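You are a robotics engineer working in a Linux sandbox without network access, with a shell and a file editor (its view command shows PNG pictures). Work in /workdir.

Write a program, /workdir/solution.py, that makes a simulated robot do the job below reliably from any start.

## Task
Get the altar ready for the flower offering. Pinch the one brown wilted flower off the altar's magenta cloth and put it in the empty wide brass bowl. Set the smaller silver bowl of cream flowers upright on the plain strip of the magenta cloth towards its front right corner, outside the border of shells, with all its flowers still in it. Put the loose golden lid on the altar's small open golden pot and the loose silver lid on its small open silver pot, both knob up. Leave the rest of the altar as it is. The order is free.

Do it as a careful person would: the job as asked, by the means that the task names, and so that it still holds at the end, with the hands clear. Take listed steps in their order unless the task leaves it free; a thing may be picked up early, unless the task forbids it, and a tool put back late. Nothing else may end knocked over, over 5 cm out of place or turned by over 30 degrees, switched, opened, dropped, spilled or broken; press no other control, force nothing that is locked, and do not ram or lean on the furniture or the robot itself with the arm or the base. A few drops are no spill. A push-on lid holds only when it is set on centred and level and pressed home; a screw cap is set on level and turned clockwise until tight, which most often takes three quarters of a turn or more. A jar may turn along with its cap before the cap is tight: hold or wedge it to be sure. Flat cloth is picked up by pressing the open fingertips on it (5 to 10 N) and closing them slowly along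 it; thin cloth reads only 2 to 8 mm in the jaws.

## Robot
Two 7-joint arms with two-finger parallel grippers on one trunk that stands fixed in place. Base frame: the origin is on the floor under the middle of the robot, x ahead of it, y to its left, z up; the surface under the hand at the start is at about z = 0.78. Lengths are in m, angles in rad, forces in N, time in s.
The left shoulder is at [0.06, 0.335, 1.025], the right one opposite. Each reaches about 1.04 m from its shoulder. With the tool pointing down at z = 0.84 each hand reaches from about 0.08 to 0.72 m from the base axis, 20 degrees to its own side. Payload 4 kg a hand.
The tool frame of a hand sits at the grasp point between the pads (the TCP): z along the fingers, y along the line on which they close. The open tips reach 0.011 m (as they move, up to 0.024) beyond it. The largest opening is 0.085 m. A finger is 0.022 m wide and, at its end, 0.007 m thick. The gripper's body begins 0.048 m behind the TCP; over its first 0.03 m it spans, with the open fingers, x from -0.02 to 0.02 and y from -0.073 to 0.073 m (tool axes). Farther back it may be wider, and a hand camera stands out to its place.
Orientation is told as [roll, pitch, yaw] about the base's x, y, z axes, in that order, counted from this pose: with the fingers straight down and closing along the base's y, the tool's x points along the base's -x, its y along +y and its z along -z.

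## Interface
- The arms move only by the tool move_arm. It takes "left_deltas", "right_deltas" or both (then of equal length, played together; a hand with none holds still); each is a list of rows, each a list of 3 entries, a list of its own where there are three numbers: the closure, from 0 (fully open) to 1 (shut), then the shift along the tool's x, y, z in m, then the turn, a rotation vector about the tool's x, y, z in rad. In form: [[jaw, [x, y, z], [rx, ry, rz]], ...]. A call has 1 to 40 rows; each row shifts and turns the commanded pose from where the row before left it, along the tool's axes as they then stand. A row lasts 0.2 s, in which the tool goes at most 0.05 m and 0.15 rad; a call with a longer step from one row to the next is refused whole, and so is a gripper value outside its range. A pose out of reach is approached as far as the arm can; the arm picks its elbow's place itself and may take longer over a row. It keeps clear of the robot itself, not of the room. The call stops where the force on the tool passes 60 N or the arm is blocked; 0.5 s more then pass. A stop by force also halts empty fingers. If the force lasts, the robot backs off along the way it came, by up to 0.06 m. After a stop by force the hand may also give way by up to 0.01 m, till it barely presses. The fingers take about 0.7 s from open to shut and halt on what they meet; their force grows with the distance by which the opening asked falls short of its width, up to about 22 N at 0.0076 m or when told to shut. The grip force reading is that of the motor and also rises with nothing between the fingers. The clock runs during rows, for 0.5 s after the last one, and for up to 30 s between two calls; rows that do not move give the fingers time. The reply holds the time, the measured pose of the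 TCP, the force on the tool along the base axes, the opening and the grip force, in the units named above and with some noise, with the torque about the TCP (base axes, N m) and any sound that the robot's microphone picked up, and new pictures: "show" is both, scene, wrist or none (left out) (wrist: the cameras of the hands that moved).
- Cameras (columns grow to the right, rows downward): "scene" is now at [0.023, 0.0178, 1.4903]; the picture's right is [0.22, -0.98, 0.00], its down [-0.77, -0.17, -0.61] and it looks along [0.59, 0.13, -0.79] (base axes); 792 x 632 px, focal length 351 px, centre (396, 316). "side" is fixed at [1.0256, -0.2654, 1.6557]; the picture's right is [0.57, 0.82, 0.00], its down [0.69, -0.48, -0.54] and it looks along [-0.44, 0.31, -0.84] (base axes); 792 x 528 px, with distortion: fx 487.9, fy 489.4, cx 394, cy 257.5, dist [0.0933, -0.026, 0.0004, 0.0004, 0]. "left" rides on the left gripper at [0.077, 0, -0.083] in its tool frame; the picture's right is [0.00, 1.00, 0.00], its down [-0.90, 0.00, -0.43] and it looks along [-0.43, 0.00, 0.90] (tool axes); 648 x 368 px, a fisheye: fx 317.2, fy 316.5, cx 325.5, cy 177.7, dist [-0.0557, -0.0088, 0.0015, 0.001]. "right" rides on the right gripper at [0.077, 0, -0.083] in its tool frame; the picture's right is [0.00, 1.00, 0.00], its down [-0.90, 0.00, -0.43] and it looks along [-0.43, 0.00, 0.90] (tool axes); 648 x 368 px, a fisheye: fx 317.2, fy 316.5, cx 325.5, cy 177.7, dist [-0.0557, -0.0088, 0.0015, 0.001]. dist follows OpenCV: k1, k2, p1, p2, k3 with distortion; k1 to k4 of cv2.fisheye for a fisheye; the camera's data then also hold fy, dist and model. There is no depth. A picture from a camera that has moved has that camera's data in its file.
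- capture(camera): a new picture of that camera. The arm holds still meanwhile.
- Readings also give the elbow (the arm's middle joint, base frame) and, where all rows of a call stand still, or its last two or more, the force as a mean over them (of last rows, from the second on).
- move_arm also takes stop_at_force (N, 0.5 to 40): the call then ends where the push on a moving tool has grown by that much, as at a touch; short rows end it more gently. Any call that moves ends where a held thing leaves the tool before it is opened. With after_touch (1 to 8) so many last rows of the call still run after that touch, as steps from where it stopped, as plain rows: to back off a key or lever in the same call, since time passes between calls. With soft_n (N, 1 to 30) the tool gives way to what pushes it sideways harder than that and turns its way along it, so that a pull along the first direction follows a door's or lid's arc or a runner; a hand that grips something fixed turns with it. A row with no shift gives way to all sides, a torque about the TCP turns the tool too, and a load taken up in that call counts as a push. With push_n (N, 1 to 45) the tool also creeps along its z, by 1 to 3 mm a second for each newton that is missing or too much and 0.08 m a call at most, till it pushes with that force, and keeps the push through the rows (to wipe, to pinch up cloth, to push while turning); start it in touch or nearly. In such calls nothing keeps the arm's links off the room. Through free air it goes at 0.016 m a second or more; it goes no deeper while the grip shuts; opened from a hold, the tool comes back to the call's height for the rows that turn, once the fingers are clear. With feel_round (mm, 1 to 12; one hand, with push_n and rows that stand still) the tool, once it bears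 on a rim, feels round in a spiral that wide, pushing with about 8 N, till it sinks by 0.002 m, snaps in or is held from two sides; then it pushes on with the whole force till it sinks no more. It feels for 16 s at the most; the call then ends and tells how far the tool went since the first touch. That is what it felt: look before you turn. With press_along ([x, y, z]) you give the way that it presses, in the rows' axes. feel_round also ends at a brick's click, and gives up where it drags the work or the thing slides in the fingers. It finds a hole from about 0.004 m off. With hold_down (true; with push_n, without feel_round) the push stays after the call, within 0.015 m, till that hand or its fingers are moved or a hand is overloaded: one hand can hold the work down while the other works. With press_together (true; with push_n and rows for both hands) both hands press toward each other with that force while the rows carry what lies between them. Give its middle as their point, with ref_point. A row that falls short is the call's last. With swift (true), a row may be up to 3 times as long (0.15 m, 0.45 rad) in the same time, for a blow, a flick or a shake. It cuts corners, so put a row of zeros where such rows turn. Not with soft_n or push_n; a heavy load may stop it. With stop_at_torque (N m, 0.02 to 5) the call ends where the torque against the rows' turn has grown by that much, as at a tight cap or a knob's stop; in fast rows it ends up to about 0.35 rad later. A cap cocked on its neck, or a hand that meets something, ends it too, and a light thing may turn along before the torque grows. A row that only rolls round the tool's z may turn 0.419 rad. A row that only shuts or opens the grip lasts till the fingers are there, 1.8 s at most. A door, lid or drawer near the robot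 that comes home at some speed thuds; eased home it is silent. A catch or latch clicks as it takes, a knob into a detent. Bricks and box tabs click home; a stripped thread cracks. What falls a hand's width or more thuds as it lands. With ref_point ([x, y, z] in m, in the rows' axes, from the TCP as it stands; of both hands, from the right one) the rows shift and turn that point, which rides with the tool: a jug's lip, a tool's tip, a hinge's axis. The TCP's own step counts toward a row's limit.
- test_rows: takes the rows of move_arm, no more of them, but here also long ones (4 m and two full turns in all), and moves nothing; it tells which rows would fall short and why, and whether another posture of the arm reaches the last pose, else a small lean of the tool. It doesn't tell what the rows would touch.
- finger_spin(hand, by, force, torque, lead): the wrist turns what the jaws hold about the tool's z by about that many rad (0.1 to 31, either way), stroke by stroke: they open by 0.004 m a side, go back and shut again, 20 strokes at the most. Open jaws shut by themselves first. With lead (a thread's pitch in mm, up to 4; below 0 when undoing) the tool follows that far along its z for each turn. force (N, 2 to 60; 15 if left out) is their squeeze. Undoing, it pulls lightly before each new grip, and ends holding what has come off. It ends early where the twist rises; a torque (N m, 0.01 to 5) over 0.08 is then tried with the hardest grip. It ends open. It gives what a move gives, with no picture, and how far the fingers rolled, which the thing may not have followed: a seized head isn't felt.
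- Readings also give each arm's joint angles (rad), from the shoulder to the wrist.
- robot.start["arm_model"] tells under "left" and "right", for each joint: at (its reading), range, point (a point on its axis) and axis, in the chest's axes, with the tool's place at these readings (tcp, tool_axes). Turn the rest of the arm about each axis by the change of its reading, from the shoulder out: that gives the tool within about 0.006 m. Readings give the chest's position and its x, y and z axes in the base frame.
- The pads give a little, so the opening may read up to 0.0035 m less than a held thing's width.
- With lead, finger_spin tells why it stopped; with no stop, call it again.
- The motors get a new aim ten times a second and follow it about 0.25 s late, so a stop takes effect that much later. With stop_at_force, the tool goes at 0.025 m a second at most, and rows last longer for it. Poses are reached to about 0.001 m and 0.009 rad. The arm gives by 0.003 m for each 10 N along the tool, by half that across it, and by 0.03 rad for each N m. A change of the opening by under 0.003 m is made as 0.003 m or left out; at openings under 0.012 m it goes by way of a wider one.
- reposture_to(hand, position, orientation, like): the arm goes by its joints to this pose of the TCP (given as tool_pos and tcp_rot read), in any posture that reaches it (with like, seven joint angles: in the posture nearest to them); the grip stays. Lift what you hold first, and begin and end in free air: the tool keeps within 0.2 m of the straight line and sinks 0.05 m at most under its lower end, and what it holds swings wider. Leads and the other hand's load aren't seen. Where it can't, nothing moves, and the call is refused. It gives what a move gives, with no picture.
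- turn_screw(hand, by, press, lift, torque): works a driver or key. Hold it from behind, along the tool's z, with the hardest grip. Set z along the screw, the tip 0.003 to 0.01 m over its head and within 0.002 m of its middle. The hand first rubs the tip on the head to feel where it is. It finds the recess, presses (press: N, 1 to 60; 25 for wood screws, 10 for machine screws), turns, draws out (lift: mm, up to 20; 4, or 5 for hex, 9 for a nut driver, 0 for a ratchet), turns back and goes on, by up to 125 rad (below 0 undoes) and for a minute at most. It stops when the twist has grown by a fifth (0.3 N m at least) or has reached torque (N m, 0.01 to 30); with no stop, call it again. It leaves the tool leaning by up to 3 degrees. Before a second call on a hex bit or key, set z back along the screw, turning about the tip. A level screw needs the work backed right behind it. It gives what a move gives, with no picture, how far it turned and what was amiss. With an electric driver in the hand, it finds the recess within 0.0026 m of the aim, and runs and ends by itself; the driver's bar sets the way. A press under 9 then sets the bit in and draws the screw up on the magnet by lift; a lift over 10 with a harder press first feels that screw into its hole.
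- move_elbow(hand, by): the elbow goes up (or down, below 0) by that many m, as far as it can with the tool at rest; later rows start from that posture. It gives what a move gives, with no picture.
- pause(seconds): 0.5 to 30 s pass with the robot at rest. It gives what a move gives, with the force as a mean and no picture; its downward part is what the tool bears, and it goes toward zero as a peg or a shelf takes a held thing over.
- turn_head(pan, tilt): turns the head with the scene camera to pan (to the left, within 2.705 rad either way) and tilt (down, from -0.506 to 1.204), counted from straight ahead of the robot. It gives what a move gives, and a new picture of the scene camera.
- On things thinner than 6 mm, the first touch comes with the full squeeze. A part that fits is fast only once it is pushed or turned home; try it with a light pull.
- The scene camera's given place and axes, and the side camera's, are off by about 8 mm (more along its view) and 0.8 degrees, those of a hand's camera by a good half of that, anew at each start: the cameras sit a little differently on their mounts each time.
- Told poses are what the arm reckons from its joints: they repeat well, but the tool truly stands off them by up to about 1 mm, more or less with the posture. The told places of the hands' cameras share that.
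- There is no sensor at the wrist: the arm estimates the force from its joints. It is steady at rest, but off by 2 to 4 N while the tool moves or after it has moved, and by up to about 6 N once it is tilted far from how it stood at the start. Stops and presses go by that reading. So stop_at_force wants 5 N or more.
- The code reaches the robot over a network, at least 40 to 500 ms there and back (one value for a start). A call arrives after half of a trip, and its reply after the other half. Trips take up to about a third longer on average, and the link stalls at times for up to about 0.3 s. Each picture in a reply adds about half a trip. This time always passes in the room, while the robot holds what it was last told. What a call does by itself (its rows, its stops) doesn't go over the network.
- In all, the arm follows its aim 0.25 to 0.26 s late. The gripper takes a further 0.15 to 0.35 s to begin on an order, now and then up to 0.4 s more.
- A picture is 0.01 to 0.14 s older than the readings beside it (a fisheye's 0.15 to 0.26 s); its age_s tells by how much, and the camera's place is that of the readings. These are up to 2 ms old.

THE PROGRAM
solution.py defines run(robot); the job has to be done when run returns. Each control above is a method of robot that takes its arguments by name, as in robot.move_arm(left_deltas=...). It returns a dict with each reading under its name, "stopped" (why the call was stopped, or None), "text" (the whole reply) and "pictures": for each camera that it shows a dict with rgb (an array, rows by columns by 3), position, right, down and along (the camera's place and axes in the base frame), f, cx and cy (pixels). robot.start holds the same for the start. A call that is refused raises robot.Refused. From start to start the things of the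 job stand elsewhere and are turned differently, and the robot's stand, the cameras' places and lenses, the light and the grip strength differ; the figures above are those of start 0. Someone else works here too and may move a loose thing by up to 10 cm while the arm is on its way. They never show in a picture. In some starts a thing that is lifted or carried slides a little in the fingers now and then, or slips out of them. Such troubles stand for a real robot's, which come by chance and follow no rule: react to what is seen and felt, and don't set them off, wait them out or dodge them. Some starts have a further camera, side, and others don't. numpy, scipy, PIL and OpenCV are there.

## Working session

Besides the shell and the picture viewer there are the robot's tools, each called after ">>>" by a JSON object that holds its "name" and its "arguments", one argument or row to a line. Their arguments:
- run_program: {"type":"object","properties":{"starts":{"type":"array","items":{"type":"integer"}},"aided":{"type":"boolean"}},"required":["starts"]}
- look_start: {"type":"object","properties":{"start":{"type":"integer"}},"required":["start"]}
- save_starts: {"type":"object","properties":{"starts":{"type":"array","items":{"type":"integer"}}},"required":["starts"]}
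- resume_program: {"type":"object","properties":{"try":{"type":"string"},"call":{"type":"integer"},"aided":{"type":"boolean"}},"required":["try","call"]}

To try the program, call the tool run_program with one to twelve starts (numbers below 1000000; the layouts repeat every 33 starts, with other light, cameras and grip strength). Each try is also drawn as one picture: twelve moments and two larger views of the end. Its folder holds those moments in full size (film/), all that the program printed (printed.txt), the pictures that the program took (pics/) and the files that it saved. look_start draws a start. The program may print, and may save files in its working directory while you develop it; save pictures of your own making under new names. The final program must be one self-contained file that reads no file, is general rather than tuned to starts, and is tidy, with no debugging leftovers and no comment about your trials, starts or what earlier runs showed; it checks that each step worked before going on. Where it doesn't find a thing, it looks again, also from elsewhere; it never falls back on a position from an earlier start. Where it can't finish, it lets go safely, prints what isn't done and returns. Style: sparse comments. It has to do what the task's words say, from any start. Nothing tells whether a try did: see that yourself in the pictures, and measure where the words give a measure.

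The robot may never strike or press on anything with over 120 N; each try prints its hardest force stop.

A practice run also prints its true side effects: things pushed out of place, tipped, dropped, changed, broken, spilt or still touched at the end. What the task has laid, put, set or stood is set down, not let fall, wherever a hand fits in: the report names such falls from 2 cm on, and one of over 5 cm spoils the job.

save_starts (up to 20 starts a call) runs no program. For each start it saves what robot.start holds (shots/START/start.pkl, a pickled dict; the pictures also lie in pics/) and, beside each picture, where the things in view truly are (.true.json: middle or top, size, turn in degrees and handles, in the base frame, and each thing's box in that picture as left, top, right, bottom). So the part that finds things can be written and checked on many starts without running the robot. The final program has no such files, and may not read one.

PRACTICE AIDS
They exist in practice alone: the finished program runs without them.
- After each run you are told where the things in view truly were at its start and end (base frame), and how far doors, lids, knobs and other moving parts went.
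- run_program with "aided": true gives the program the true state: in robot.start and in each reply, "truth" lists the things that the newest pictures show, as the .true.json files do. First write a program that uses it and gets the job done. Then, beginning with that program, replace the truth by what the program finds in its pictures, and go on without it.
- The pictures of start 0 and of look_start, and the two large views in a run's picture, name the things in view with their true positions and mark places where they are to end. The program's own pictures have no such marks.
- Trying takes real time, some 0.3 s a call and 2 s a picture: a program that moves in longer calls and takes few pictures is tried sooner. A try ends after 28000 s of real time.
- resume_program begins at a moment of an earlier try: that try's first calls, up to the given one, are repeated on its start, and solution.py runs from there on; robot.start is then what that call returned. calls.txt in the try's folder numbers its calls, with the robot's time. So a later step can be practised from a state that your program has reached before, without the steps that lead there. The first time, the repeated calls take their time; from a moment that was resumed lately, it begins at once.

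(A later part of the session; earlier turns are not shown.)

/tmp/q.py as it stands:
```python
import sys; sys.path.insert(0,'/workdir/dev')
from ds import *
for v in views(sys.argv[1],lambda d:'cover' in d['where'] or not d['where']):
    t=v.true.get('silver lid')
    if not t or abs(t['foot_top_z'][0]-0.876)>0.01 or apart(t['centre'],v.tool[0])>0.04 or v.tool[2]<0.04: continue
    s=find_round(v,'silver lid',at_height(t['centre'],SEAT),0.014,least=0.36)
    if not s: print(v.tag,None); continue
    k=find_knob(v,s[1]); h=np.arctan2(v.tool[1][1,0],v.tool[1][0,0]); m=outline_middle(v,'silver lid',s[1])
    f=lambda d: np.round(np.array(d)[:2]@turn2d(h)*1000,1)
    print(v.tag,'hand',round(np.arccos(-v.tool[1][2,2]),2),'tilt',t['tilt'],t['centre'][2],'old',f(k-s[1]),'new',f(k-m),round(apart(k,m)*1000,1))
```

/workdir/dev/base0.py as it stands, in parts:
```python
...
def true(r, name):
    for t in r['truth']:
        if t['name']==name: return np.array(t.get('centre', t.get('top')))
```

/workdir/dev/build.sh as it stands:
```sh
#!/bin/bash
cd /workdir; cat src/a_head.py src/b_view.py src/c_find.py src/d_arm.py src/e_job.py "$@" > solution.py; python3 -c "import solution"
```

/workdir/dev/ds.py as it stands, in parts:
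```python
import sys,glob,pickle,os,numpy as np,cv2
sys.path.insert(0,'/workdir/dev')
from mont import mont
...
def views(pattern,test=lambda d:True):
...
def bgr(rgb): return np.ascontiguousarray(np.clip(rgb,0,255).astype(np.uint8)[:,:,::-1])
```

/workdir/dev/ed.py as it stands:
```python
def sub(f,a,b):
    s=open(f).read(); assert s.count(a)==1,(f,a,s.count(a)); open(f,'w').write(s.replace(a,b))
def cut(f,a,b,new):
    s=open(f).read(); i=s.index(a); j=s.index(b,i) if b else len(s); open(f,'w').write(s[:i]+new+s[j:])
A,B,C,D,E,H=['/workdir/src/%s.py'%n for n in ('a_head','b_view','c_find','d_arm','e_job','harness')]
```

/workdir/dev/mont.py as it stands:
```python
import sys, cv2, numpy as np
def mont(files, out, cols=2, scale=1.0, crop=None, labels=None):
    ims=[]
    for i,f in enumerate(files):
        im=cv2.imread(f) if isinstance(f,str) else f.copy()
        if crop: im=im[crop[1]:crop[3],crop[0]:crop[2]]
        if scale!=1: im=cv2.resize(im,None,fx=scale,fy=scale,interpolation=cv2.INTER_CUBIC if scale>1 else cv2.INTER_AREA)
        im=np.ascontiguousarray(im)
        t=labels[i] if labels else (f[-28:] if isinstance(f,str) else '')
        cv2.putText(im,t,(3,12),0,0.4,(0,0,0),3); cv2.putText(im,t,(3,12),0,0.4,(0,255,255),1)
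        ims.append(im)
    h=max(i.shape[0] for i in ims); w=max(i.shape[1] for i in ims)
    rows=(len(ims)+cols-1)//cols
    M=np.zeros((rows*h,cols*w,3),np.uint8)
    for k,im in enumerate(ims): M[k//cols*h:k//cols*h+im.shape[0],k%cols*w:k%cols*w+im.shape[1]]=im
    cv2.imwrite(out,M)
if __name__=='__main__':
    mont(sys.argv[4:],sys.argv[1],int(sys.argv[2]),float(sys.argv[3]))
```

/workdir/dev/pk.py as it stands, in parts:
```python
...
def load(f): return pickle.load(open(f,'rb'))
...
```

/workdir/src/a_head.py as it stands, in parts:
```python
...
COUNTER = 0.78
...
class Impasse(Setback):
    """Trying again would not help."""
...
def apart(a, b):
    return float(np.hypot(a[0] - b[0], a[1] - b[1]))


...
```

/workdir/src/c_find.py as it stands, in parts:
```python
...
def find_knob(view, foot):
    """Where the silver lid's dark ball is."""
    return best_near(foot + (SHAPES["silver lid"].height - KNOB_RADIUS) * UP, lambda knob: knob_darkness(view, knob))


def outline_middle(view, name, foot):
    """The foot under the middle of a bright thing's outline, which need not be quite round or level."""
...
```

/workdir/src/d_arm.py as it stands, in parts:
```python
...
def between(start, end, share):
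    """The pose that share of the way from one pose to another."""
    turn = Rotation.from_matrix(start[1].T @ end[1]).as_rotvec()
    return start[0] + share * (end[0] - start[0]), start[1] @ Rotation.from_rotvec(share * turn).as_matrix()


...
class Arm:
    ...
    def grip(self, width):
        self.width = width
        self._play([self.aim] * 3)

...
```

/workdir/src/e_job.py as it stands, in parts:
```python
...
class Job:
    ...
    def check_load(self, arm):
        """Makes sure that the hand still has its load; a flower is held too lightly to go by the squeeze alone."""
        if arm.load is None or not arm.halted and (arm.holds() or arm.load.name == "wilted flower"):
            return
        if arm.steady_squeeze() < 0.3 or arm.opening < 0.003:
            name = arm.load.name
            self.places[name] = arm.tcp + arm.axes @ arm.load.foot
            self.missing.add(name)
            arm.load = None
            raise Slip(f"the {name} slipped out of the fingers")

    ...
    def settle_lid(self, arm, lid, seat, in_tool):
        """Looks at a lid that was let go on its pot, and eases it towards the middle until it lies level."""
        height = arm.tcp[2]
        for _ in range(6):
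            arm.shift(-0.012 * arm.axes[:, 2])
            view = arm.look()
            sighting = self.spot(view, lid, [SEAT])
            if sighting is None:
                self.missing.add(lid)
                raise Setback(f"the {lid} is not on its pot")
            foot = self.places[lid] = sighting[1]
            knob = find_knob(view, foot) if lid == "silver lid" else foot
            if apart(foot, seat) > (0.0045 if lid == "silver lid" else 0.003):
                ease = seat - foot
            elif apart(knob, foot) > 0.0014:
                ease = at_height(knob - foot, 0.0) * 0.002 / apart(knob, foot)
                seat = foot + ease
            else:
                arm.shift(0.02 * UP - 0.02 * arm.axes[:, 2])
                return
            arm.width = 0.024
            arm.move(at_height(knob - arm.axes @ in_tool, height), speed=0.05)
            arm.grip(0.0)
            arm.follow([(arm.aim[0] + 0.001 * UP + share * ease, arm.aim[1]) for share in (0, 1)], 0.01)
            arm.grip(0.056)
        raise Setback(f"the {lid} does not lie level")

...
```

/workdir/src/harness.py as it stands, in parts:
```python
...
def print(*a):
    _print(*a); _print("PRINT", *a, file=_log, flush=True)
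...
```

```bash
cd /workdir && cp dev/sol_026.py solution.py; python3 /tmp/q.py '029*'; for s in 148 49; do echo $s; grep -E "OFF|T silver" runs/029_start$s/log.txt | sed 's/ kumkum//' | tail -52 | grep -E "OFF|T silver pot \[" ; done
```

```text
029s148v020 hand 1.04 tilt 5 0.898 old [-1.5  1. ] new [-1.7  1.2] 2.0
029s148v021 hand 1.04 tilt 0 0.896 old [0.3 0.5] new [0.2 0.5] 0.5
029s148v022 hand 1.04 tilt 5 0.898 old [2.5 1.7] new [2.3 1.7] 2.9
029s148v023 hand 1.04 tilt 0 0.896 old [0.5 0.1] new [0.2 0.1] 0.3
029s148v024 hand 1.04 tilt 0 0.896 old [0.4 0.2] new [0.1 0.1] 0.1
029s148v025 hand 1.04 tilt 0 0.896 old [0.4 0.3] new [0.2 0.3] 0.4
029s148v026 hand 1.04 tilt 0 0.896 old [0.5 0.2] new [0.3 0.3] 0.4
029s148v027 hand 1.04 tilt 6 0.898 old [-1.1 -1.6] new [-1.1 -1.5] 1.9
029s148v028 hand 1.04 tilt 6 0.898 old [-1.3 -1.4] new [-1.1 -1.4] 1.8
029s148v029 hand 1.04 tilt 5 0.898 old [-1.7  1.3] new [-1.9  1.5] 2.4
029s148v030 hand 1.04 tilt 0 0.896 old [ 0.8 -0. ] new [0.5 0.1] 0.5
029s48v017 hand 0.86 tilt 0 0.896 old [0. 0.] new [-0.2  0.1] 0.2
029s48v018 hand 0.86 tilt 0 0.896 old [ 0.4 -0.1] new [ 0.3 -0. ] 0.3
029s48v019 hand 0.86 tilt 6 0.898 old [-1.9  0.5] new [-2.2  0.5] 2.2
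029s48v020 hand 0.86 tilt 6 0.898 old [-1.9 -2. ] new [-0.8 -1.7] 1.9
029s48v021 hand 0.86 tilt 9 0.898 old [-0.3 -2.3] new [-0.5 -2.7] 2.8
029s48v022 hand 0.86 tilt 7 0.898 old [-0.1 -2.1] new [-0.3 -2.3] 2.3
029s48v023 hand 0.86 tilt 5 0.898 old [ 0.8 -1.9] new [ 0.8 -1.9] 2.1
029s48v024 hand 0.86 tilt 0 0.896 old [0.4 0.1] new [0.4 0.1] 0.4
029s48v025 hand 0.86 tilt 6 0.898 old [-1.4 -1.3] new [-1.7 -1.3] 2.2
029s48v026 hand 0.86 tilt 5 0.898 old [-1.9 -0.5] new [-2.4 -0.7] 2.5
029s48v027 hand 0.86 tilt 0 0.896 old [-0.8 -0.2] new [-0.8 -0.1] 0.8
029s49v017 hand 1.01 tilt 0 0.896 old [0.2 0. ] new [0.1 0.3] 0.3
029s49v018 hand 1.01 tilt 5 0.898 old [-1.8  1.6] new [-0.8  2.2] 2.3
029s49v019 hand 1.01 tilt 7 0.898 old [ 0.7 -2.2] new [ 0.4 -2.3] 2.4
029s49v020 hand 1.01 tilt 0 0.896 old [0.7 0.3] new [0.4 0.4] 0.5
029s49v021 hand 1.01 tilt 5 0.898 old [ 2.7 -1.1] new [ 2.4 -1.4] 2.7
029s49v022 hand 1.01 tilt 11 0.898 old [-3.1 -1.8] new [-3.2 -1.7] 3.6
029s49v023 hand 1.01 tilt 7 0.898 old [-1.6 -0.9] new [-2.3 -1. ] 2.5
029s49v024 hand 1.01 tilt 12 0.898 old [-2.9  2.1] new [-2.9  1.9] 3.5
029s49v025 hand 1.01 tilt 7 0.898 old [-0.7 -1.6] new [-0.8 -1.9] 2.0
029s49v026 hand 1.01 tilt 5 0.898 old [-0.8  0.9] new [-1.2  1.2] 1.7
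029s57v017 hand 0.56 tilt 0 0.896 old [0. 0.] new [ 0. -0.] 0.0
029s57v018 hand 0.56 tilt 0 0.896 old [-0.2 -0.3] new [ 0.  -0.4] 0.4
029s57v019 hand 0.56 tilt 5 0.898 old [ 0.5 -2.5] new [ 0.8 -2.5] 2.6
029s57v020 hand 0.56 tilt 0 0.896 old [-0.1  0.2] new [0.  0.2] 0.2
029s57v021 hand 0.56 tilt 5 0.898 old [-2.1 -1.6] new [-2.1 -1.6] 2.7
029s57v022 hand 0.56 tilt 7 0.898 old [-3.1  1. ] new [-2.2  0.5] 2.2
029s57v023 hand 0.56 tilt 6 0.898 old [-2.8  0.8] new [-2.6  0.8] 2.7
029s57v024 hand 0.56 tilt 0 0.896 old [-0.1 -0.2] new [ 0.  -0.1] 0.1
029s57v025 hand 0.56 tilt 6 0.898 old [-2.2 -1.3] new [-1.7 -1.6] 2.3
029s57v026 hand 0.56 tilt 5 0.898 old [ 1.9 -0. ] new [ 2. -0.] 2.0
029s57v027 hand 0.56 tilt 0 0.896 old [0.  0.6] new [0.1 0.6] 0.6
148
      T silver pot [1.046, 0.16, 0.867] 0 [0.855, 0.88]
      T silver pot [1.046, 0.161, 0.867] 0 [0.855, 0.88]
   OFF [ 0.  -1.2  0. ] was [-0.4 -0.1  0. ] lean [ 0.2  0.1 35. ]
      T silver pot [1.046, 0.16, 0.867] 0 [0.855, 0.88]
      T silver pot [1.046, 0.16, 0.867] 1 [0.854, 0.88]
      T silver pot [1.046, 0.158, 0.867] 0 [0.855, 0.88]
      T silver pot [1.046, 0.158, 0.867] 0 [0.854, 0.88]
   OFF [-1.6 -0.8  0. ] was [-0.3 -2.9  0. ] lean [ 0.1  0.  35. ]
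      T silver pot [1.046, 0.157, 0.867] 0 [0.855, 0.88]
      T silver pot [1.046, 0.158, 0.867] 0 [0.854, 0.88]
      T silver pot [1.045, 0.157, 0.867] 0 [0.855, 0.88]
   OFF [ 0.3 -2.7  0. ] was [-1.5 -1.6  0. ] lean [ 0.2  0.4 35. ]
      T silver pot [1.046, 0.157, 0.867] 0 [0.855, 0.88]
      T silver pot [1.046, 0.157, 0.867] 0 [0.854, 0.88]
   OFF [ 2.2 -2.2  0. ] was [ 0.6 -2.8  0. ] lean [ 0.2  0.3 35. ]
      T silver pot [1.046, 0.157, 0.867] 0 [0.855, 0.88]
      T silver pot [1.046, 0.157, 0.867] 1 [0.854, 0.88]
      T silver pot [1.045, 0.158, 0.867] 0 [0.855, 0.88]
      T silver pot [1.045, 0.157, 0.867] 1 [0.854, 0.88]
   OFF [2.4 0.2 0. ] was [ 1.9 -0.6  0. ] lean [-1.3 -1.2 35. ]
      T silver pot [1.045, 0.157, 0.867] 0 [0.855, 0.88]
      T silver pot [1.045, 0.157, 0.867] 1 [0.854, 0.88]
      T silver pot [1.046, 0.158, 0.867] 0 [0.855, 0.88]
      T silver pot [1.046, 0.157, 0.867] 0 [0.854, 0.88]
      T silver pot [1.046, 0.158, 0.867] 0 [0.855, 0.88]
      T silver pot [1.046, 0.158, 0.867] 0 [0.854, 0.88]
      T silver pot [1.046, 0.158, 0.867] 0 [0.855, 0.88]
      T silver pot [1.046, 0.158, 0.867] 0 [0.854, 0.88]
49
      T silver pot [1.045, 0.16, 0.867] 0 [0.855, 0.88]
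      T silver pot [1.045, 0.159, 0.867] 0 [0.855, 0.88]
   OFF [-1.   0.4  0. ] was [0.2 2.3 0. ] lean [ 0.  -2.4 35. ]
      T silver pot [1.045, 0.159, 0.867] 0 [0.854, 0.88]
   OFF [-2.9 -0.1  0. ] was [-1.7 -1.8  0. ] lean [ 0.6  0.3 35. ]
      T silver pot [1.045, 0.159, 0.867] 0 [0.855, 0.88]
      T silver pot [1.045, 0.159, 0.867] 1 [0.854, 0.88]
      T silver pot [1.042, 0.16, 0.867] 0 [0.855, 0.88]
   OFF [ 1.6 -1.8  0. ] was [-4.4  0.9  0. ] lean [ 2.2 -1.8 35. ]
      T silver pot [1.042, 0.16, 0.867] 2 [0.854, 0.88]
      T silver pot [1.04, 0.161, 0.867] 0 [0.855, 0.88]
      T silver pot [1.04, 0.16, 0.867] 1 [0.854, 0.88]
   OFF [0.8 1.2 0. ] was [ 1.3 -3.9  0. ] lean [-3.3 -1.  35. ]
      T silver pot [1.04, 0.16, 0.867] 0 [0.855, 0.88]
      T silver pot [1.04, 0.16, 0.867] 0 [0.854, 0.88]
   OFF [2.9 0.9 0. ] was [-2.1  0.4  0. ] lean [-1.9 -0.4 35. ]
      T silver pot [1.04, 0.16, 0.867] 0 [0.855, 0.88]
      T silver pot [1.04, 0.16, 0.867] 1 [0.854, 0.879]
      T silver pot [1.041, 0.16, 0.867] 0 [0.855, 0.88]
      T silver pot [1.041, 0.16, 0.867] 0 [0.854, 0.88]
   OFF [-0.1  2.2  0. ] was [ 4.4 -0.2  0. ] lean [-2.4  2.4 35. ]
      T silver pot [1.041, 0.161, 0.867] 0 [0.855, 0.88]
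      T silver pot [1.041, 0.161, 0.867] 1 [0.854, 0.88]
      T silver pot [1.041, 0.161, 0.867] 0 [0.854, 0.88]
      T silver pot [1.041, 0.161, 0.867] 0 [0.855, 0.88]
      T silver pot [1.041, 0.161, 0.867] 0 [0.854, 0.88]
```

```bash
cd /workdir && cat > /tmp/e.py <<'E'
import sys; sys.path.insert(0,'/workdir/dev')
from ed import *
sub(E,'''            foot = self.places[lid] = sighting[1]
            knob = find_knob(view, foot) if lid == "silver lid" else foot
''','''            knob = foot = self.places[lid] = sighting[1]
            if lid == "silver lid":
                knob, foot = find_knob(view, foot), outline_middle(view, lid, foot)
''')
sub(E,"apart(knob, foot) > 0.0014","apart(knob, foot) > 0.0013")
E
python3 /tmp/e.py; dev/build.sh; grep -H "slipped\|emulated" runs/*/printed.txt | sed 's/runs.//;s/printed.txt//;s/ out of the fingers//' | awk '{printf "%s | ", $0} NR%3==0{print ""}'; echo; ls runs | tr '\n' ' '
```

```text
010_start11/:the golden lid slipped | 010_start15/:the wilted flower slipped | 010_start3/:the wilted flower slipped | 
010_start3/:the silver lid slipped | 010_start4/:the golden lid slipped | 010_start7/:the silver lid slipped | 
022_start10/:(emulated drop) wilted flower [ 0.63  -0.208  0.882] | 022_start10/:the wilted flower slipped | 022_start12/:(emulated drop) wilted flower [0.535 0.039 0.863] | 
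022_start12/:the wilted flower slipped | 022_start12/:the flower bowl slipped | 022_start15/:(emulated drop) wilted flower [ 0.534 -0.159  0.866] | 
022_start15/:the wilted flower slipped | 022_start24/:(emulated drop) wilted flower [0.603 0.033 0.864] | 022_start24/:the wilted flower slipped | 
022_start3/:(emulated drop) wilted flower [ 0.486 -0.178  0.863] | 022_start3/:the wilted flower slipped | 022_start6/:(emulated drop) wilted flower [0.561 0.009 0.865] | 
022_start6/:the wilted flower slipped | 022_start6/:the silver lid slipped | 022_start7/:(emulated drop) wilted flower [0.578 0.03  0.867] | 
022_start7/:the wilted flower slipped | 022_start8/:(emulated drop) wilted flower [ 0.595 -0.049  0.87 ] | 022_start8/:the wilted flower slipped | 
023_start14/:(emulated drop) wilted flower [ 0.606 -0.122  0.875] | 023_start14/:the wilted flower slipped | 023_start17/:(emulated drop) wilted flower [ 0.667 -0.211  0.905] | 
023_start17/:the wilted flower slipped | 023_start18/:(emulated drop) wilted flower [ 0.63  -0.238  0.884] | 023_start18/:the wilted flower slipped | 
023_start19/:(emulated drop) wilted flower [ 0.685 -0.235  0.905] | 023_start19/:the wilted flower slipped | 023_start20/:(emulated drop) wilted flower [ 0.566 -0.166  0.87 ] | 
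023_start20/:the wilted flower slipped | 023_start21/:(emulated drop) wilted flower [ 0.637 -0.143  0.892] | 023_start21/:the wilted flower slipped | 
024_start22/:(emulated drop) wilted flower [ 0.632 -0.195  0.888] 0.032 | 024_start22/:the wilted flower slipped | 024_start23/:(emulated drop) wilted flower [ 0.64  -0.146  0.894] 0.027 | 
024_start23/:the wilted flower slipped | 024_start26/:(emulated drop) wilted flower [ 0.632 -0.189  0.886] 0.035 | 024_start26/:the wilted flower slipped | 
024_start27/:(emulated drop) wilted flower [ 0.65  -0.196  0.894] 0.015 | 024_start27/:the wilted flower slipped | 024_start27/:the flower bowl slipped | 
024_start28/:(emulated drop) wilted flower [ 0.657 -0.217  0.896] 0.008 | 024_start28/:the wilted flower slipped | 024_start29/:(emulated drop) wilted flower [ 0.656 -0.251  0.898] 0.012 | 
024_start29/:the wilted flower slipped | 024_start29/:the flower bowl slipped | 026_start137/:the silver lid slipped | 
026_start141/:the golden lid slipped | 026_start141/:the golden lid slipped | 
003_start0 004_start0 005_start0 006_start0 007_start0 008_start1 008_start16 009_start1 010_start11 010_start13 010_start15 010_start2 010_start25 010_start3 010_start4 010_start5 010_start7 010_start9 011_start3 012_start3 013_start11 013_start15 013_start16 013_start25 013_start3 013_start7 014_start3 015_start7 016_start25 017_start7 018_start25 019_start7 020_start11 021_start11 022_start10 022_start12 022_start15 022_start24 022_start3 022_start6 022_start7 022_start8 023_start14 023_start17 023_start18 023_start19 023_start20 023_start21 024_start22 024_start23 024_start26 024_start27 024_start28 024_start29 025_start100 025_start101 025_start103 025_start104 025_start108 025_start114 025_start115 025_start129 025_start130 025_start131 026_start133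 026_start134 026_start136 026_start137 026_start141 026_start147 026_start148 026_start162 026_start163 026_start164 027_start148 028_start162 029_start148 029_start48 029_start49 029_start57 
```

```bash
cd /workdir && for r in 022_start12 024_start27 024_start29; do echo == $r; cat runs/$r/printed.txt; n=$(grep -n "flower bowl slipped" runs/$r/log.txt | cut -d: -f1); sed -n "$((n-10)),$((n))p" runs/$r/log.txt | sed 's/ q \[[^]]*\]//' | cut -c1-250; done; cat > /tmp/p.py <<'E'
import sys; sys.path.insert(0,'/workdir/dev')
from ds import *
for r in '022_start12 024_start27 024_start29'.split():
    seen={}
    for v in views(r):
        b=v.true.get('flower bowl') or dict(centre=v.d['last'].get('small flower bowl',[[0,0,0]])[0])
        for t in v.d['truth']:
            if 'cream' in t['name'] and apart(t['centre'],b['centre'])>0.036 :
                seen.setdefault((t['name'][:14],*t['centre'],t['tilt'],*t['size']),[]).append(v.tag[-3:])
    print(r)
    for k,x in seen.items(): print('  ',k,' '.join(x))
E
python3 /tmp/p.py
```

```text
== 022_start12
(emulated drop) wilted flower [0.535 0.039 0.863]
the wilted flower slipped out of the fingers
the flower bowl slipped out of the fingers
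The altar is ready.
END golden off 1 z 0.89 tilt 0; silver off 0 z 0.896 tilt 0; flower off 182; bowl off 2 tilt 0
66 122.5 follow<travel<close_in r 8 [0.6142, -0.0018, 0.8605] w 0.0851 g 0.0 F [0.1, -1.7, 1.3] 
   VIEW 13 right close_in<set_bowl<attempt
     S flower bowl 0.95 [ 0.6202 -0.0012  0.78  ] err [ 0.2 -0.2]
69 125.8 follow<move<set_bowl r 3 [0.6202, -0.0013, 0.86] w 0.0851 g 0.0 F [1.1, -1.6, 0.0] 
70 129.2 feel<set_bowl<attempt r 13 [0.6207, -0.0017, 0.8124] w 0.0851 g 0.1 F [0.6, -1.2, 1.4] 
71 131.7 grip<set_bowl<attempt r 3 [0.6206, -0.0017, 0.8128] w 0.0683 g 31.4 F [0.6, -1.1, 1.6] 
      T small flower bowl [0.62, -0.002, 0.797] 0 [0.78, 0.815]
72 133.8 follow<carry_aside<set_bowl r 11 [0.6195, -0.0755, 0.8331] w 0.0599 g 0.1 F [0.3, -1.4, -0.7] stopped in row 7 (right hand): the held thing left the tool; the commanded pose is now the measured one
      T small flower bowl [0.622, -0.049, 0.797] 0 [0.78, 0.815]
   VIEW 14 right check_load<carry_aside<set_bowl
PRINT the flower bowl slipped out of the fingers
== 024_start27
(emulated drop) wilted flower [ 0.65  -0.196  0.894] 0.015
the wilted flower slipped out of the fingers
the wilted flower is not in the brass bowl
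the flower bowl slipped out of the fingers
the flower bowl is out of reach
the flower bowl is out of reach
the flower bowl is out of reach
the flower bowl is out of reach
the flower bowl is out of reach
Not done: the flower bowl onto the cloth
END golden off 1 z 0.89 tilt 0; silver off 1 z 0.896 tilt 0; flower off 1; bowl off 212 tilt 0
   VIEW 15 right close_in<set_bowl<attempt
     S flower bowl 0.95 [ 0.6186 -0.0528  0.78  ] err [-1.4 -1.8]
122 176.4 follow<move<set_bowl r 3 [0.6182, -0.053, 0.8607] w 0.0853 g 0.1 F [1.0, -0.3, 0.9] 
123 179.6 feel<set_bowl<attempt r 13 [0.6182, -0.0538, 0.812] w 0.0853 g 0.0 F [1.7, 0.4, 0.1] 
124 181.7 grip<set_bowl<attempt r 3 [0.6181, -0.0538, 0.8122] w 0.0677 g 27.6 F [1.5, 0.3, 0.3] 
      T small flower bowl [0.621, -0.053, 0.797] 0 [0.78, 0.815]
125 183.2 follow<carry_aside<set_bowl r 11 [0.6167, -0.1036, 0.8329] w 0.0609 g 0.7 F [1.4, -0.2, 3.1] stopped in row 5 (right hand): the held thing left the tool; the commanded pose is now the measured one
      T small flower bowl [0.63, -0.099, 0.797] 1 [0.78, 0.815]
126 186.6 follow<travel<set_bowl r 12 [0.7626, -0.2649, 0.9023] w 0.0605 g 0.1 F [2.6, 0.3, -0.8] 
      T small flower bowl [0.63, -0.099, 0.797] 0 [0.78, 0.815]
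PRINT the flower bowl slipped out of the fingers
== 024_start29
(emulated drop) wilted flower [ 0.656 -0.251  0.898] 0.012
the wilted flower slipped out of the fingers
the wilted flower is not in the brass bowl
the flower bowl slipped out of the fingers
The altar is ready.
END golden off 1 z 0.89 tilt 0; silver off 1 z 0.896 tilt 0; flower off 1; bowl off 1 tilt 0
     P 0.028 (0.34, array([ 0.8, -0.1]))
113 228.1 follow<travel<close_in r 6 [0.6133, -0.1021, 0.8608] w 0.0848 g 0.1 F [1.2, -1.3, 0.0] 
   VIEW 16 right close_in<set_bowl<attempt
     S flower bowl 0.95 [ 0.6197 -0.1015  0.78  ] err [-0.3 -0.5]
116 231.9 follow<move<set_bowl r 3 [0.62, -0.1016, 0.8615] w 0.0848 g 0.0 F [1.9, -0.4, 0.7] 
117 235.6 feel<set_bowl<attempt r 13 [0.6195, -0.1023, 0.8124] w 0.0848 g 0.1 F [1.3, -0.4, 1.1] 
118 238.2 grip<set_bowl<attempt r 3 [0.6194, -0.1022, 0.8129] w 0.068 g 24.1 F [1.3, -0.2, 1.3] 
      T small flower bowl [0.62, -0.102, 0.797] 0 [0.78, 0.815]
119 241.6 follow<carry_aside<set_bowl r 11 [0.6182, -0.243, 0.8345] w 0.06 g 0.0 F [1.2, 0.8, -0.4] stopped in row 10 (right hand): the held thing left the tool; the commanded pose is now the measured one
      T small flower bowl [0.621, -0.239, 0.797] 0 [0.78, 0.815]
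PRINT the flower bowl slipped out of the fingers
022_start12
024_start27
   ('cream jasmine ', 0.866, -0.274, 0.89, 0, 0.021, 0.021, 0.006) 016 018
   ('cream jasmine ', 0.872, -0.284, 0.884, 0, 0.021, 0.021, 0.006) 018
   ('cream jasmine ', 0.867, -0.261, 0.884, 0, 0.021, 0.021, 0.006) 018
   ('cream jasmine ', 0.868, -0.272, 0.879, 0, 0.021, 0.021, 0.006) 018
   ('cream jasmine ', 0.882, -0.293, 0.89, 0, 0.021, 0.021, 0.006) 018
   ('cream jasmine ', 0.871, -0.249, 0.89, 0, 0.021, 0.021, 0.006) 018
   ('cream jasmine ', 0.889, -0.28, 0.896, 0, 0.021, 0.021, 0.006) 018
   ('cream jasmine ', 0.884, -0.256, 0.896, 0, 0.021, 0.021, 0.006) 018
024_start29
```

```bash
cd /workdir && cat > /tmp/p.py <<'E'
import sys; sys.path.insert(0,'/workdir/dev')
from ds import *
for r in sorted(os.listdir('runs')):
    seen={}
    for v in views(r):
        b=v.true.get('flower bowl') or dict(centre=v.d.get('last',{}).get('small flower bowl',[[0,0,0]])[0])
        for t in v.d['truth'] or []:
            if 'cream' in t['name'] and apart(t['centre'],b['centre'])>0.03 and (t['centre'][2]<0.79 or abs(t['centre'][2]-0.858)<0.003):
                seen.setdefault((*t['centre'],t['tilt']),[]).append(v.tag[-3:])
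    if seen: print(r,len(seen),list(seen)[:8])
E
python3 /tmp/p.py; n=$(grep -n "flower bowl slipped" runs/024_start27/log.txt | cut -d: -f1); sed -n "$((n)),$((n+22))p" runs/024_start27/log.txt | sed 's/ q \[[^]]*\]//' | cut -c1-200
```

```text
010_start7 2 [(0.59, -0.102, 0.783, 0), (0.603, -0.092, 0.786, 20)]
PRINT the flower bowl slipped out of the fingers
131 192.5 grip<let_go<attempt r 3 [0.7624, -0.2647, 0.9024] w 0.0755 g 0.1 F [2.5, 0.3, -0.9] 
132 194.1 follow<move<shift r 5 [0.7581, -0.267, 0.9616] w 0.0755 g 0.1 F [1.4, -1.1, -1.4] 
133 196.4 follow<travel<view_from r 8 [0.7292, -0.2631, 0.9617] w 0.0853 g 0.1 F [1.7, 1.0, 0.7] 
   VIEW 16 right view_from<search<attempt
     S flower bowl None
     S flower bowl 0.63 [ 0.8611 -0.2719  0.855 ] err [ 231.1 -172.9]
136 199.6 follow<travel<view_from r 4 [0.6795, -0.212, 0.9613] w 0.0853 g 0.0 F [0.8, 0.2, 0.0] 
   VIEW 17 right view_from<search<attempt
     S flower bowl None
     S flower bowl None
139 202.8 follow<travel<view_from r 6 [0.7792, -0.2945, 0.9618] w 0.0853 g 0.1 F [2.7, -0.8, 0.0] 
   VIEW 18 right view_from<search<attempt
     S flower bowl None
     S flower bowl None
142 205.9 follow<travel<view_from r 5 [0.6935, -0.2335, 0.9991] w 0.0853 g 0.1 F [2.8, 0.4, 1.2] 
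   VIEW 19 right view_from<search<attempt
     S flower bowl None
     S flower bowl 0.61 [ 0.8555 -0.2663  0.855 ] err [ 225.5 -167.3]
PRINT the flower bowl is out of reach
146 209.6 grip<let_go<attempt r 3 [0.694, -0.2338, 0.999] w 0.0853 g 0.0 F [2.8, 0.3, 1.5] 
PRINT the flower bowl is out of reach
148 211.9 grip<let_go<attempt r 3 [0.694, -0.2338, 0.9991] w 0.0853 g 0.0 F [2.6, 0.2, 1.4] 
```

```bash
cd /workdir && cat > src/dropbowl.py <<'E'


# ===== emulated bowl drops (development only) =====
_PENDING = ["flower bowl"]
_play0 = Arm._play
def _play_drop(self, poses, **options):
    if self.load and self.load.name in _PENDING and "travel" in [f.function for f in _inspect.stack()[:5]]:
        _PENDING.remove(self.load.name)
        rng = np.random.default_rng(int(abs(self.robot.start["right_tool_pos"][0]) * 1e4 + abs(self.robot.start["left_tool_pos"][1]) * 1e8))
        want = rng.uniform(0.055, 0.09)
        poses = [self.aim, *poses]
        hs = [(t + a @ self.load.foot)[2] - COUNTER for t, a in poses]
        want = min(want, max(hs) - 1e-4)
        k = next(i for i, g in enumerate(hs) if g > want)
        _play0(self, poses[1:k] + [between(poses[k - 1], poses[k], (want - hs[k - 1]) / (hs[k] - hs[k - 1]))])
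        width = self.width
        self.grip(0.08)
        print("(emulated drop)", self.load.name, np.round(self.tcp, 3), round(want, 3))
        self.grip(width)
        self.halted = True
        return False
    return _play0(self, poses, **options)
Arm._play = _play_drop
_init3 = Job.__init__
def _init4(self, robot):
    _init3(self, robot); self.undone = self.undone[:2]
Job.__init__ = _init4
_cal = Job.calibrate
def _cal2(self, arm):
    if arm is self.left: raise Impasse("(right side only)")
    _cal(self, arm)
Job.calibrate = _cal2
E
dev/build.sh src/harness.py src/dropbowl.py
```

```text
(no output)
```

>>> {"name": "run_program", "arguments": {
  "starts": [30,31,32,33,35,37],
  "aided": true
}}

```text
start 30: the program ran to its end; ended at 209 s after 121 calls; force stops 0; side effects: bowl flower was pushed out of place; picture: runs/030_start30/film.png
truly, at the start (base frame, m): wilted jasmine flower middle [0.735, -0.182, 0.857], turned 86.0 degrees; brass offering bowl middle [0.515, -0.085, 0.802], turned -90.0 degrees; small flower bowl middle [0.62, -0.001, 0.797], turned -90.0 degrees; magenta cloth top [0.765, -0.213, 0.855], turned -92.0 degrees; golden turmeric pot lid middle [0.56, 0.247, 0.792], turned -147.0 degrees; golden turmeric pot middle [0.727, 0.218, 0.868], turned -65.0 degrees; silver kumkum pot lid middle [0.414, 0.353, 0.799], turned 163.0 degrees; silver kumkum pot middle [0.824, 0.203, 0.867], turned 54.0 degrees; white tube rack middle [0.517, -0.375, 0.9], turned -88.0 degrees; shallow white basket middle [0.517, -0.375, 0.953], turned -88.0 degrees; soap paste dish middle [0.51, -0.578, 0.787], turned -90.0 degrees; teaspoon middle [0.495, 0.085, 0.787], turned -82.0 degrees; steel water jug middle [0.55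, -0.68, 0.843], turned -90.0 degrees; cowrie shell middle [0.708, 0.14, 0.86], turned 92.0 degrees; cowrie shell middle [0.706, 0.118, 0.859], turned 93.0 degrees; oiled cotton wick middle [0.682, 0.31, 0.824], turned -70.0 degrees
truly, at the end (base frame, m): wilted jasmine flower middle [0.515, -0.085, 0.787], turned -179.0 degrees; brass offering bowl middle [0.515, -0.085, 0.802], turned -90.0 degrees; small flower bowl middle [0.764, -0.213, 0.872], turned -87.0 degrees; magenta cloth top [0.765, -0.213, 0.855], turned -92.0 degrees; golden turmeric pot lid middle [0.56, 0.247, 0.792], turned -147.0 degrees; golden turmeric pot middle [0.727, 0.218, 0.868], turned -65.0 degrees; silver kumkum pot lid middle [0.414, 0.353, 0.799], turned 163.0 degrees; silver kumkum pot middle [0.824, 0.203, 0.867], turned 54.0 degrees; white tube rack middle [0.517, -0.375, 0.9], turned -88.0 degrees; shallow white basket middle [0.517, -0.375, 0.953], turned -88.0 degrees; tamarind paste dish middle [0.51, 0.49, 0.787], turned -90.0 degrees; long cotton wick middle [0.537, 0.612, 0.84], turned -150.0 degrees; soap paste dish middle [0.51, -0.578, 0.787], turned -90.0 degrees; brass oil lamp middle [0.55, 0.62, 0.815], turned -150.0 degrees; steel water jug middle [0.55, -0.68, 0.843], turned -90.0 degrees; steel water pot middle [0.635, -0.432, 0.813], turned -90.0 degrees
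(emulated drop) flower bowl [ 0.619 -0.15   0.879] 0.068
the flower bowl slipped out of the fingers
(right side only)
The altar is ready.
END golden off 169 z 0.792 tilt 0; silver off 437 z 0.799 tilt 0; flower off 0; bowl off 1 tilt 0

start 31: the program ran to its end; ended at 177 s after 104 calls; force stops 0; side effects: bowl flower was pushed out of place; bowl flower was pushed out of place; bowl flower was pushed out of place; bowl flower was pushed out of place; picture: runs/030_start31/film.png
truly, at the start (base frame, m): wilted jasmine flower middle [0.72, -0.241, 0.857], turned -89.0 degrees; brass offering bowl middle [0.515, -0.135, 0.802], turned -90.0 degrees; small flower bowl middle [0.62, -0.051, 0.797], turned -90.0 degrees; magenta cloth top [0.765, -0.263, 0.855], turned -92.0 degrees; golden turmeric pot lid middle [0.399, 0.024, 0.792], turned 55.0 degrees; golden turmeric pot middle [0.76, 0.149, 0.868], turned -90.0 degrees; silver kumkum pot lid middle [0.335, 0.124, 0.799], turned -171.0 degrees; silver kumkum pot middle [0.848, 0.146, 0.867], turned -90.0 degrees; white tube rack middle [0.517, -0.425, 0.9], turned -88.0 degrees; shallow white basket middle [0.517, -0.425, 0.953], turned -88.0 degrees; teaspoon middle [0.495, 0.035, 0.787], turned -82.0 degrees; cowrie shell middle [0.708, 0.091, 0.86], turned 92.0 degrees; cowrie shell middle [0.706, 0.068, 0.859], turned 93.0 degrees; oiled cotton wick middle [0.682, 0.26, 0.824], turned -70.0 degrees; cowrie shell middle [0.707, 0.038, 0.86], turned -97.0 degrees; cowrie shell middle [0.728, 0.096, 0.859], turned 1.0 degrees
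truly, at the end (base frame, m): wilted jasmine flower middle [0.514, -0.135, 0.787], turned -4.0 degrees; brass offering bowl middle [0.515, -0.135, 0.802], turned -90.0 degrees; small flower bowl middle [0.765, -0.264, 0.872], turned -62.0 degrees; magenta cloth top [0.765, -0.263, 0.855], turned -92.0 degrees; golden turmeric pot lid middle [0.399, 0.024, 0.792], turned 55.0 degrees; golden turmeric pot middle [0.76, 0.149, 0.868], turned -90.0 degrees; silver kumkum pot lid middle [0.335, 0.124, 0.799], turned -171.0 degrees; silver kumkum pot middle [0.848, 0.146, 0.867], turned -90.0 degrees; white tube rack middle [0.517, -0.425, 0.9], turned -88.0 degrees; shallow white basket middle [0.517, -0.425, 0.953], turned -88.0 degrees; long cotton wick middle [0.537, 0.562, 0.84], turned -150.0 degrees; tamarind paste dish middle [0.51, 0.44, 0.787], turned -90.0 degrees; brass oil lamp middle [0.55, 0.57, 0.815], turned -150.0 degrees; soap paste dish middle [0.51, -0.628, 0.787], turned -90.0 degrees; steel water pot middle [0.635, -0.482, 0.813], turned -90.0 degrees
(emulated drop) flower bowl [ 0.616 -0.198  0.878] 0.065
the flower bowl slipped out of the fingers
(right side only)
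The altar is ready.
END golden off 382 z 0.792 tilt 0; silver off 513 z 0.799 tilt 0; flower off 1; bowl off 1 tilt 0

start 32: the program ran to its end; ended at 197 s after 115 calls; force stops 0; side effects: bowl flower was pushed out of place; bowl flower was pushed out of place; bowl flower was pushed out of place; bowl flower was pushed out of place; bowl flower was pushed out of place; bowl flower was pushed out of place; picture: runs/030_start32/film.png
truly, at the start (base frame, m): wilted jasmine flower middle [0.72, -0.191, 0.857], turned -90.0 degrees; brass offering bowl middle [0.498, -0.094, 0.802], turned -25.0 degrees; small flower bowl middle [0.62, -0.001, 0.797], turned -90.0 degrees; magenta cloth top [0.765, -0.213, 0.855], turned -92.0 degrees; golden turmeric pot lid middle [0.406, 0.285, 0.792], turned -134.0 degrees; golden turmeric pot middle [0.752, 0.22, 0.868], turned 36.0 degrees; silver kumkum pot lid middle [0.374, 0.108, 0.799], turned 47.0 degrees; silver kumkum pot middle [0.848, 0.196, 0.867], turned -90.0 degrees; white tube rack middle [0.517, -0.375, 0.9], turned -88.0 degrees; shallow white basket middle [0.517, -0.375, 0.953], turned -88.0 degrees; teaspoon middle [0.495, 0.085, 0.787], turned -82.0 degrees; cowrie shell middle [0.708, 0.14, 0.86], turned 92.0 degrees; cowrie shell middle [0.706, 0.118, 0.859], turned 93.0 degrees; cowrie shell middle [0.707, 0.088, 0.86], turned -97.0 degrees; cream jasmine flower middle [0.615, 0.016, 0.808], turned 176.0 degrees; cream jasmine flower middle [0.602, -0.001, 0.808], turned -24.0 degrees
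truly, at the end (base frame, m): wilted jasmine flower middle [0.496, -0.095, 0.787], turned -4.0 degrees; brass offering bowl middle [0.498, -0.094, 0.802], turned -25.0 degrees; small flower bowl middle [0.764, -0.213, 0.872], turned -86.0 degrees; magenta cloth top [0.765, -0.213, 0.855], turned -92.0 degrees; golden turmeric pot lid middle [0.406, 0.285, 0.792], turned -134.0 degrees; golden turmeric pot middle [0.752, 0.22, 0.868], turned 36.0 degrees; silver kumkum pot lid middle [0.374, 0.108, 0.799], turned 47.0 degrees; silver kumkum pot middle [0.848, 0.196, 0.867], turned -90.0 degrees; white tube rack middle [0.517, -0.375, 0.9], turned -88.0 degrees; shallow white basket middle [0.517, -0.375, 0.953], turned -88.0 degrees; tamarind paste dish middle [0.51, 0.49, 0.787], turned -90.0 degrees; long cotton wick middle [0.537, 0.612, 0.84], turned -150.0 degrees; soap paste dish middle [0.51, -0.578, 0.787], turned -90.0 degrees; brass oil lamp middle [0.55, 0.62, 0.815], turned -150.0 degrees; steel water jug middle [0.55, -0.68, 0.843], turned -90.0 degrees; steel water pot middle [0.635, -0.432, 0.813], turned -90.0 degrees
(emulated drop) flower bowl [ 0.625 -0.15   0.895] 0.083
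the flower bowl slipped out of the fingers
(right side only)
The altar is ready.
END golden off 352 z 0.792 tilt 0; silver off 482 z 0.799 tilt 0; flower off 2; bowl off 1 tilt 0

start 33: the program ran to its end; ended at 195 s after 117 calls; force stops 0; side effects: bowl flower was pushed out of place; bowl flower was pushed out of place; picture: runs/030_start33/film.png
truly, at the start (base frame, m): wilted jasmine flower middle [0.72, -0.241, 0.857], turned -90.0 degrees; brass offering bowl middle [0.515, -0.135, 0.802], turned -90.0 degrees; small flower bowl middle [0.62, -0.051, 0.797], turned -90.0 degrees; magenta cloth top [0.765, -0.263, 0.855], turned -92.0 degrees; golden turmeric pot lid middle [0.571, 0.09, 0.792], turned -160.0 degrees; golden turmeric pot middle [0.76, 0.149, 0.868], turned -90.0 degrees; silver kumkum pot lid middle [0.423, 0.247, 0.799], turned 128.0 degrees; silver kumkum pot middle [0.861, 0.171, 0.867], turned -124.0 degrees; teaspoon middle [0.495, 0.035, 0.787], turned -82.0 degrees; white tube rack middle [0.517, -0.425, 0.9], turned -88.0 degrees; shallow white basket middle [0.517, -0.425, 0.953], turned -88.0 degrees; cowrie shell middle [0.708, 0.09, 0.86], turned 92.0 degrees; cowrie shell middle [0.706, 0.068, 0.859], turned 93.0 degrees; cowrie shell middle [0.707, 0.038, 0.86], turned -97.0 degrees; cream jasmine flower middle [0.615, -0.034, 0.808], turned 176.0 degrees; cream jasmine flower middle [0.602, -0.051, 0.808], turned -24.0 degrees
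truly, at the end (base frame, m): wilted jasmine flower middle [0.538, -0.231, 0.787], turned -75.0 degrees; brass offering bowl middle [0.539, -0.23, 0.802], turned -90.0 degrees; small flower bowl middle [0.763, -0.264, 0.872], turned -48.0 degrees; magenta cloth top [0.765, -0.263, 0.855], turned -92.0 degrees; golden turmeric pot lid middle [0.571, 0.09, 0.792], turned -160.0 degrees; golden turmeric pot middle [0.76, 0.149, 0.868], turned -90.0 degrees; silver kumkum pot lid middle [0.423, 0.247, 0.799], turned 128.0 degrees; silver kumkum pot middle [0.861, 0.171, 0.867], turned -124.0 degrees; white tube rack middle [0.517, -0.425, 0.9], turned -88.0 degrees; shallow white basket middle [0.517, -0.425, 0.953], turned -88.0 degrees; long cotton wick middle [0.537, 0.562, 0.84], turned -150.0 degrees; tamarind paste dish middle [0.51, 0.44, 0.787], turned -90.0 degrees; brass oil lamp middle [0.55, 0.57, 0.815], turned -150.0 degrees; soap paste dish middle [0.51, -0.628, 0.787], turned -90.0 degrees; steel water pot middle [0.635, -0.482, 0.813], turned -90.0 degrees
(emulated drop) flower bowl [ 0.619 -0.175  0.881] 0.068
the flower bowl slipped out of the fingers
(right side only)
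The altar is ready.
END golden off 198 z 0.792 tilt 0; silver off 445 z 0.799 tilt 0; flower off 1; bowl off 2 tilt 0

start 35: the program ran to its end; ended at 196 s after 119 calls; force stops 0; side effects: bowl flower was pushed out of place; bowl flower was pushed out of place; picture: runs/030_start35/film.png
truly, at the start (base frame, m): wilted jasmine flower middle [0.739, -0.287, 0.857], turned 114.0 degrees; brass offering bowl middle [0.515, -0.185, 0.802], turned -90.0 degrees; small flower bowl middle [0.62, -0.101, 0.797], turned -90.0 degrees; magenta cloth top [0.765, -0.313, 0.855], turned -92.0 degrees; golden turmeric pot lid middle [0.459, 0.106, 0.792], turned -158.0 degrees; golden turmeric pot middle [0.749, 0.114, 0.868], turned -93.0 degrees; silver kumkum pot lid middle [0.415, -0.022, 0.799], turned 65.0 degrees; silver kumkum pot middle [0.848, 0.096, 0.867], turned -90.0 degrees; white tube rack middle [0.517, -0.475, 0.9], turned -88.0 degrees; shallow white basket middle [0.517, -0.475, 0.953], turned -88.0 degrees; cowrie shell middle [0.696, -0.223, 0.86], turned 92.0 degrees; cowrie shell middle [0.705, -0.243, 0.86], turned -1.0 degrees; cowrie shell middle [0.698, -0.198, 0.859], turned 87.0 degrees; cowrie shell middle [0.699, -0.172, 0.86], turned -93.0 degrees; cowrie shell middle [0.731, -0.243, 0.859], turned 177.0 degrees; teaspoon middle [0.495, -0.015, 0.787], turned -82.0 degrees
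truly, at the end (base frame, m): wilted jasmine flower middle [0.44, -0.173, 0.787], turned -146.0 degrees; brass offering bowl middle [0.44, -0.171, 0.802], turned -91.0 degrees; small flower bowl middle [0.764, -0.316, 0.872], turned -80.0 degrees; magenta cloth top [0.765, -0.313, 0.855], turned -92.0 degrees; golden turmeric pot lid middle [0.459, 0.106, 0.792], turned -158.0 degrees; golden turmeric pot middle [0.749, 0.114, 0.868], turned -93.0 degrees; silver kumkum pot lid middle [0.415, -0.022, 0.799], turned 65.0 degrees; silver kumkum pot middle [0.848, 0.096, 0.867], turned -90.0 degrees; white tube rack middle [0.517, -0.475, 0.9], turned -88.0 degrees; shallow white basket middle [0.517, -0.475, 0.953], turned -88.0 degrees; long cotton wick middle [0.537, 0.512, 0.84], turned -150.0 degrees; tamarind paste dish middle [0.51, 0.39, 0.787], turned -90.0 degrees; brass oil lamp middle [0.55, 0.52, 0.815], turned -150.0 degrees
(emulated drop) flower bowl [ 0.619 -0.25   0.878] 0.066
the flower bowl slipped out of the fingers
(right side only)
The altar is ready.
END golden off 290 z 0.792 tilt 0; silver off 449 z 0.799 tilt 0; flower off 2; bowl off 3 tilt 0

start 37: the program ran to its end; ended at 187 s after 112 calls; force stops 0; side effects: bowl flower was pushed out of place; picture: runs/030_start37/film.png
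truly, at the start (base frame, m): wilted jasmine flower middle [0.702, -0.304, 0.858], turned 53.0 degrees; brass offering bowl middle [0.515, -0.185, 0.802], turned -90.0 degrees; small flower bowl middle [0.62, -0.101, 0.797], turned -90.0 degrees; magenta cloth top [0.765, -0.312, 0.855], turned -92.0 degrees; golden turmeric pot lid middle [0.582, 0.075, 0.792], turned 165.0 degrees; golden turmeric pot middle [0.71, 0.107, 0.868], turned 30.0 degrees; silver kumkum pot lid middle [0.408, 0.135, 0.799], turned -31.0 degrees; silver kumkum pot middle [0.822, 0.12, 0.867], turned 163.0 degrees; white tube rack middle [0.517, -0.475, 0.9], turned -88.0 degrees; shallow white basket middle [0.517, -0.475, 0.953], turned -88.0 degrees; cream jasmine flower middle [0.602, -0.101, 0.808], turned -24.0 degrees; cream jasmine flower middle [0.614, -0.118, 0.808], turned 13.0 degrees; teaspoon middle [0.495, -0.015, 0.787], turned -82.0 degrees; cream jasmine flower middle [0.615, -0.084, 0.808], turned 176.0 degrees; cowrie shell middle [0.698, -0.198, 0.859], turned 87.0 degrees; cowrie shell middle [0.696, -0.223, 0.86], turned 92.0 degrees
truly, at the end (base frame, m): wilted jasmine flower middle [0.515, -0.185, 0.787], turned 70.0 degrees; brass offering bowl middle [0.515, -0.185, 0.802], turned -90.0 degrees; small flower bowl middle [0.765, -0.314, 0.872], turned -83.0 degrees; magenta cloth top [0.765, -0.312, 0.855], turned -92.0 degrees; golden turmeric pot lid middle [0.582, 0.075, 0.792], turned 165.0 degrees; golden turmeric pot middle [0.71, 0.107, 0.868], turned 30.0 degrees; silver kumkum pot lid middle [0.408, 0.135, 0.799], turned -31.0 degrees; silver kumkum pot middle [0.822, 0.12, 0.867], turned 163.0 degrees; white tube rack middle [0.517, -0.475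, 0.9], turned -88.0 degrees; shallow white basket middle [0.517, -0.475, 0.953], turned -88.0 degrees; long cotton wick middle [0.536, 0.512, 0.84], turned -150.0 degrees; tamarind paste dish middle [0.51, 0.39, 0.787], turned -90.0 degrees; brass oil lamp middle [0.55, 0.52, 0.815], turned -150.0 degrees
(emulated drop) flower bowl [ 0.618 -0.251  0.878] 0.065
the flower bowl slipped out of the fingers
(right side only)
The altar is ready.
END golden off 132 z 0.792 tilt 0; silver off 414 z 0.799 tilt 0; flower off 0; bowl off 2 tilt 0
```

```bash
cd /workdir && cp dev/sol_026.py solution.py; cat > /tmp/p.py <<'E'
import sys; sys.path.insert(0,'/workdir/dev')
from ds import *
ims=[]
for r in sorted(glob.glob('runs/030*')):
    r=r.split('/')[-1]
    seen={}; best=(0,None)
    for v in views(r):
        b=v.true.get('flower bowl') or dict(centre=v.d.get('last',{}).get('small flower bowl',[[0,0,0]])[0])
        n=0
        for t in v.d['truth'] or []:
            if 'cream' in t['name'] and apart(t['centre'],b['centre'])>0.03 and (t['centre'][2]<0.8 or abs(t['centre'][2]-0.858)<0.003):
                seen.setdefault((*t['centre'],t['tilt']),[]).append(v.tag[-3:]); n+=1
        if 'search' in v.d['where'] and n+0.1>best[0]: best=(n+0.1,v)
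    print(r,len(seen),list(seen)[:8], best[1].true['flower bowl']['centre'])
    im=bgr(best[1].rgb); cv2.putText(im,best[1].tag,(5,15),0,0.5,(0,255,255),1); ims.append(im)
cv2.imwrite('/tmp/a.png',np.vstack([np.hstack(ims[i:i+2]) for i in (0,2,4)]))
E
python3 /tmp/p.py
```

```text
030_start30 0 [] [0.619, -0.15, 0.797]
030_start31 0 [] [0.613, -0.182, 0.797]
030_start32 1 [(0.639, -0.112, 0.783, 0)] [0.619, -0.136, 0.797]
030_start33 0 [] [0.621, -0.17, 0.797]
030_start35 0 [] [0.619, -0.25, 0.797]
030_start37 0 [] [0.62, -0.25, 0.797]
```

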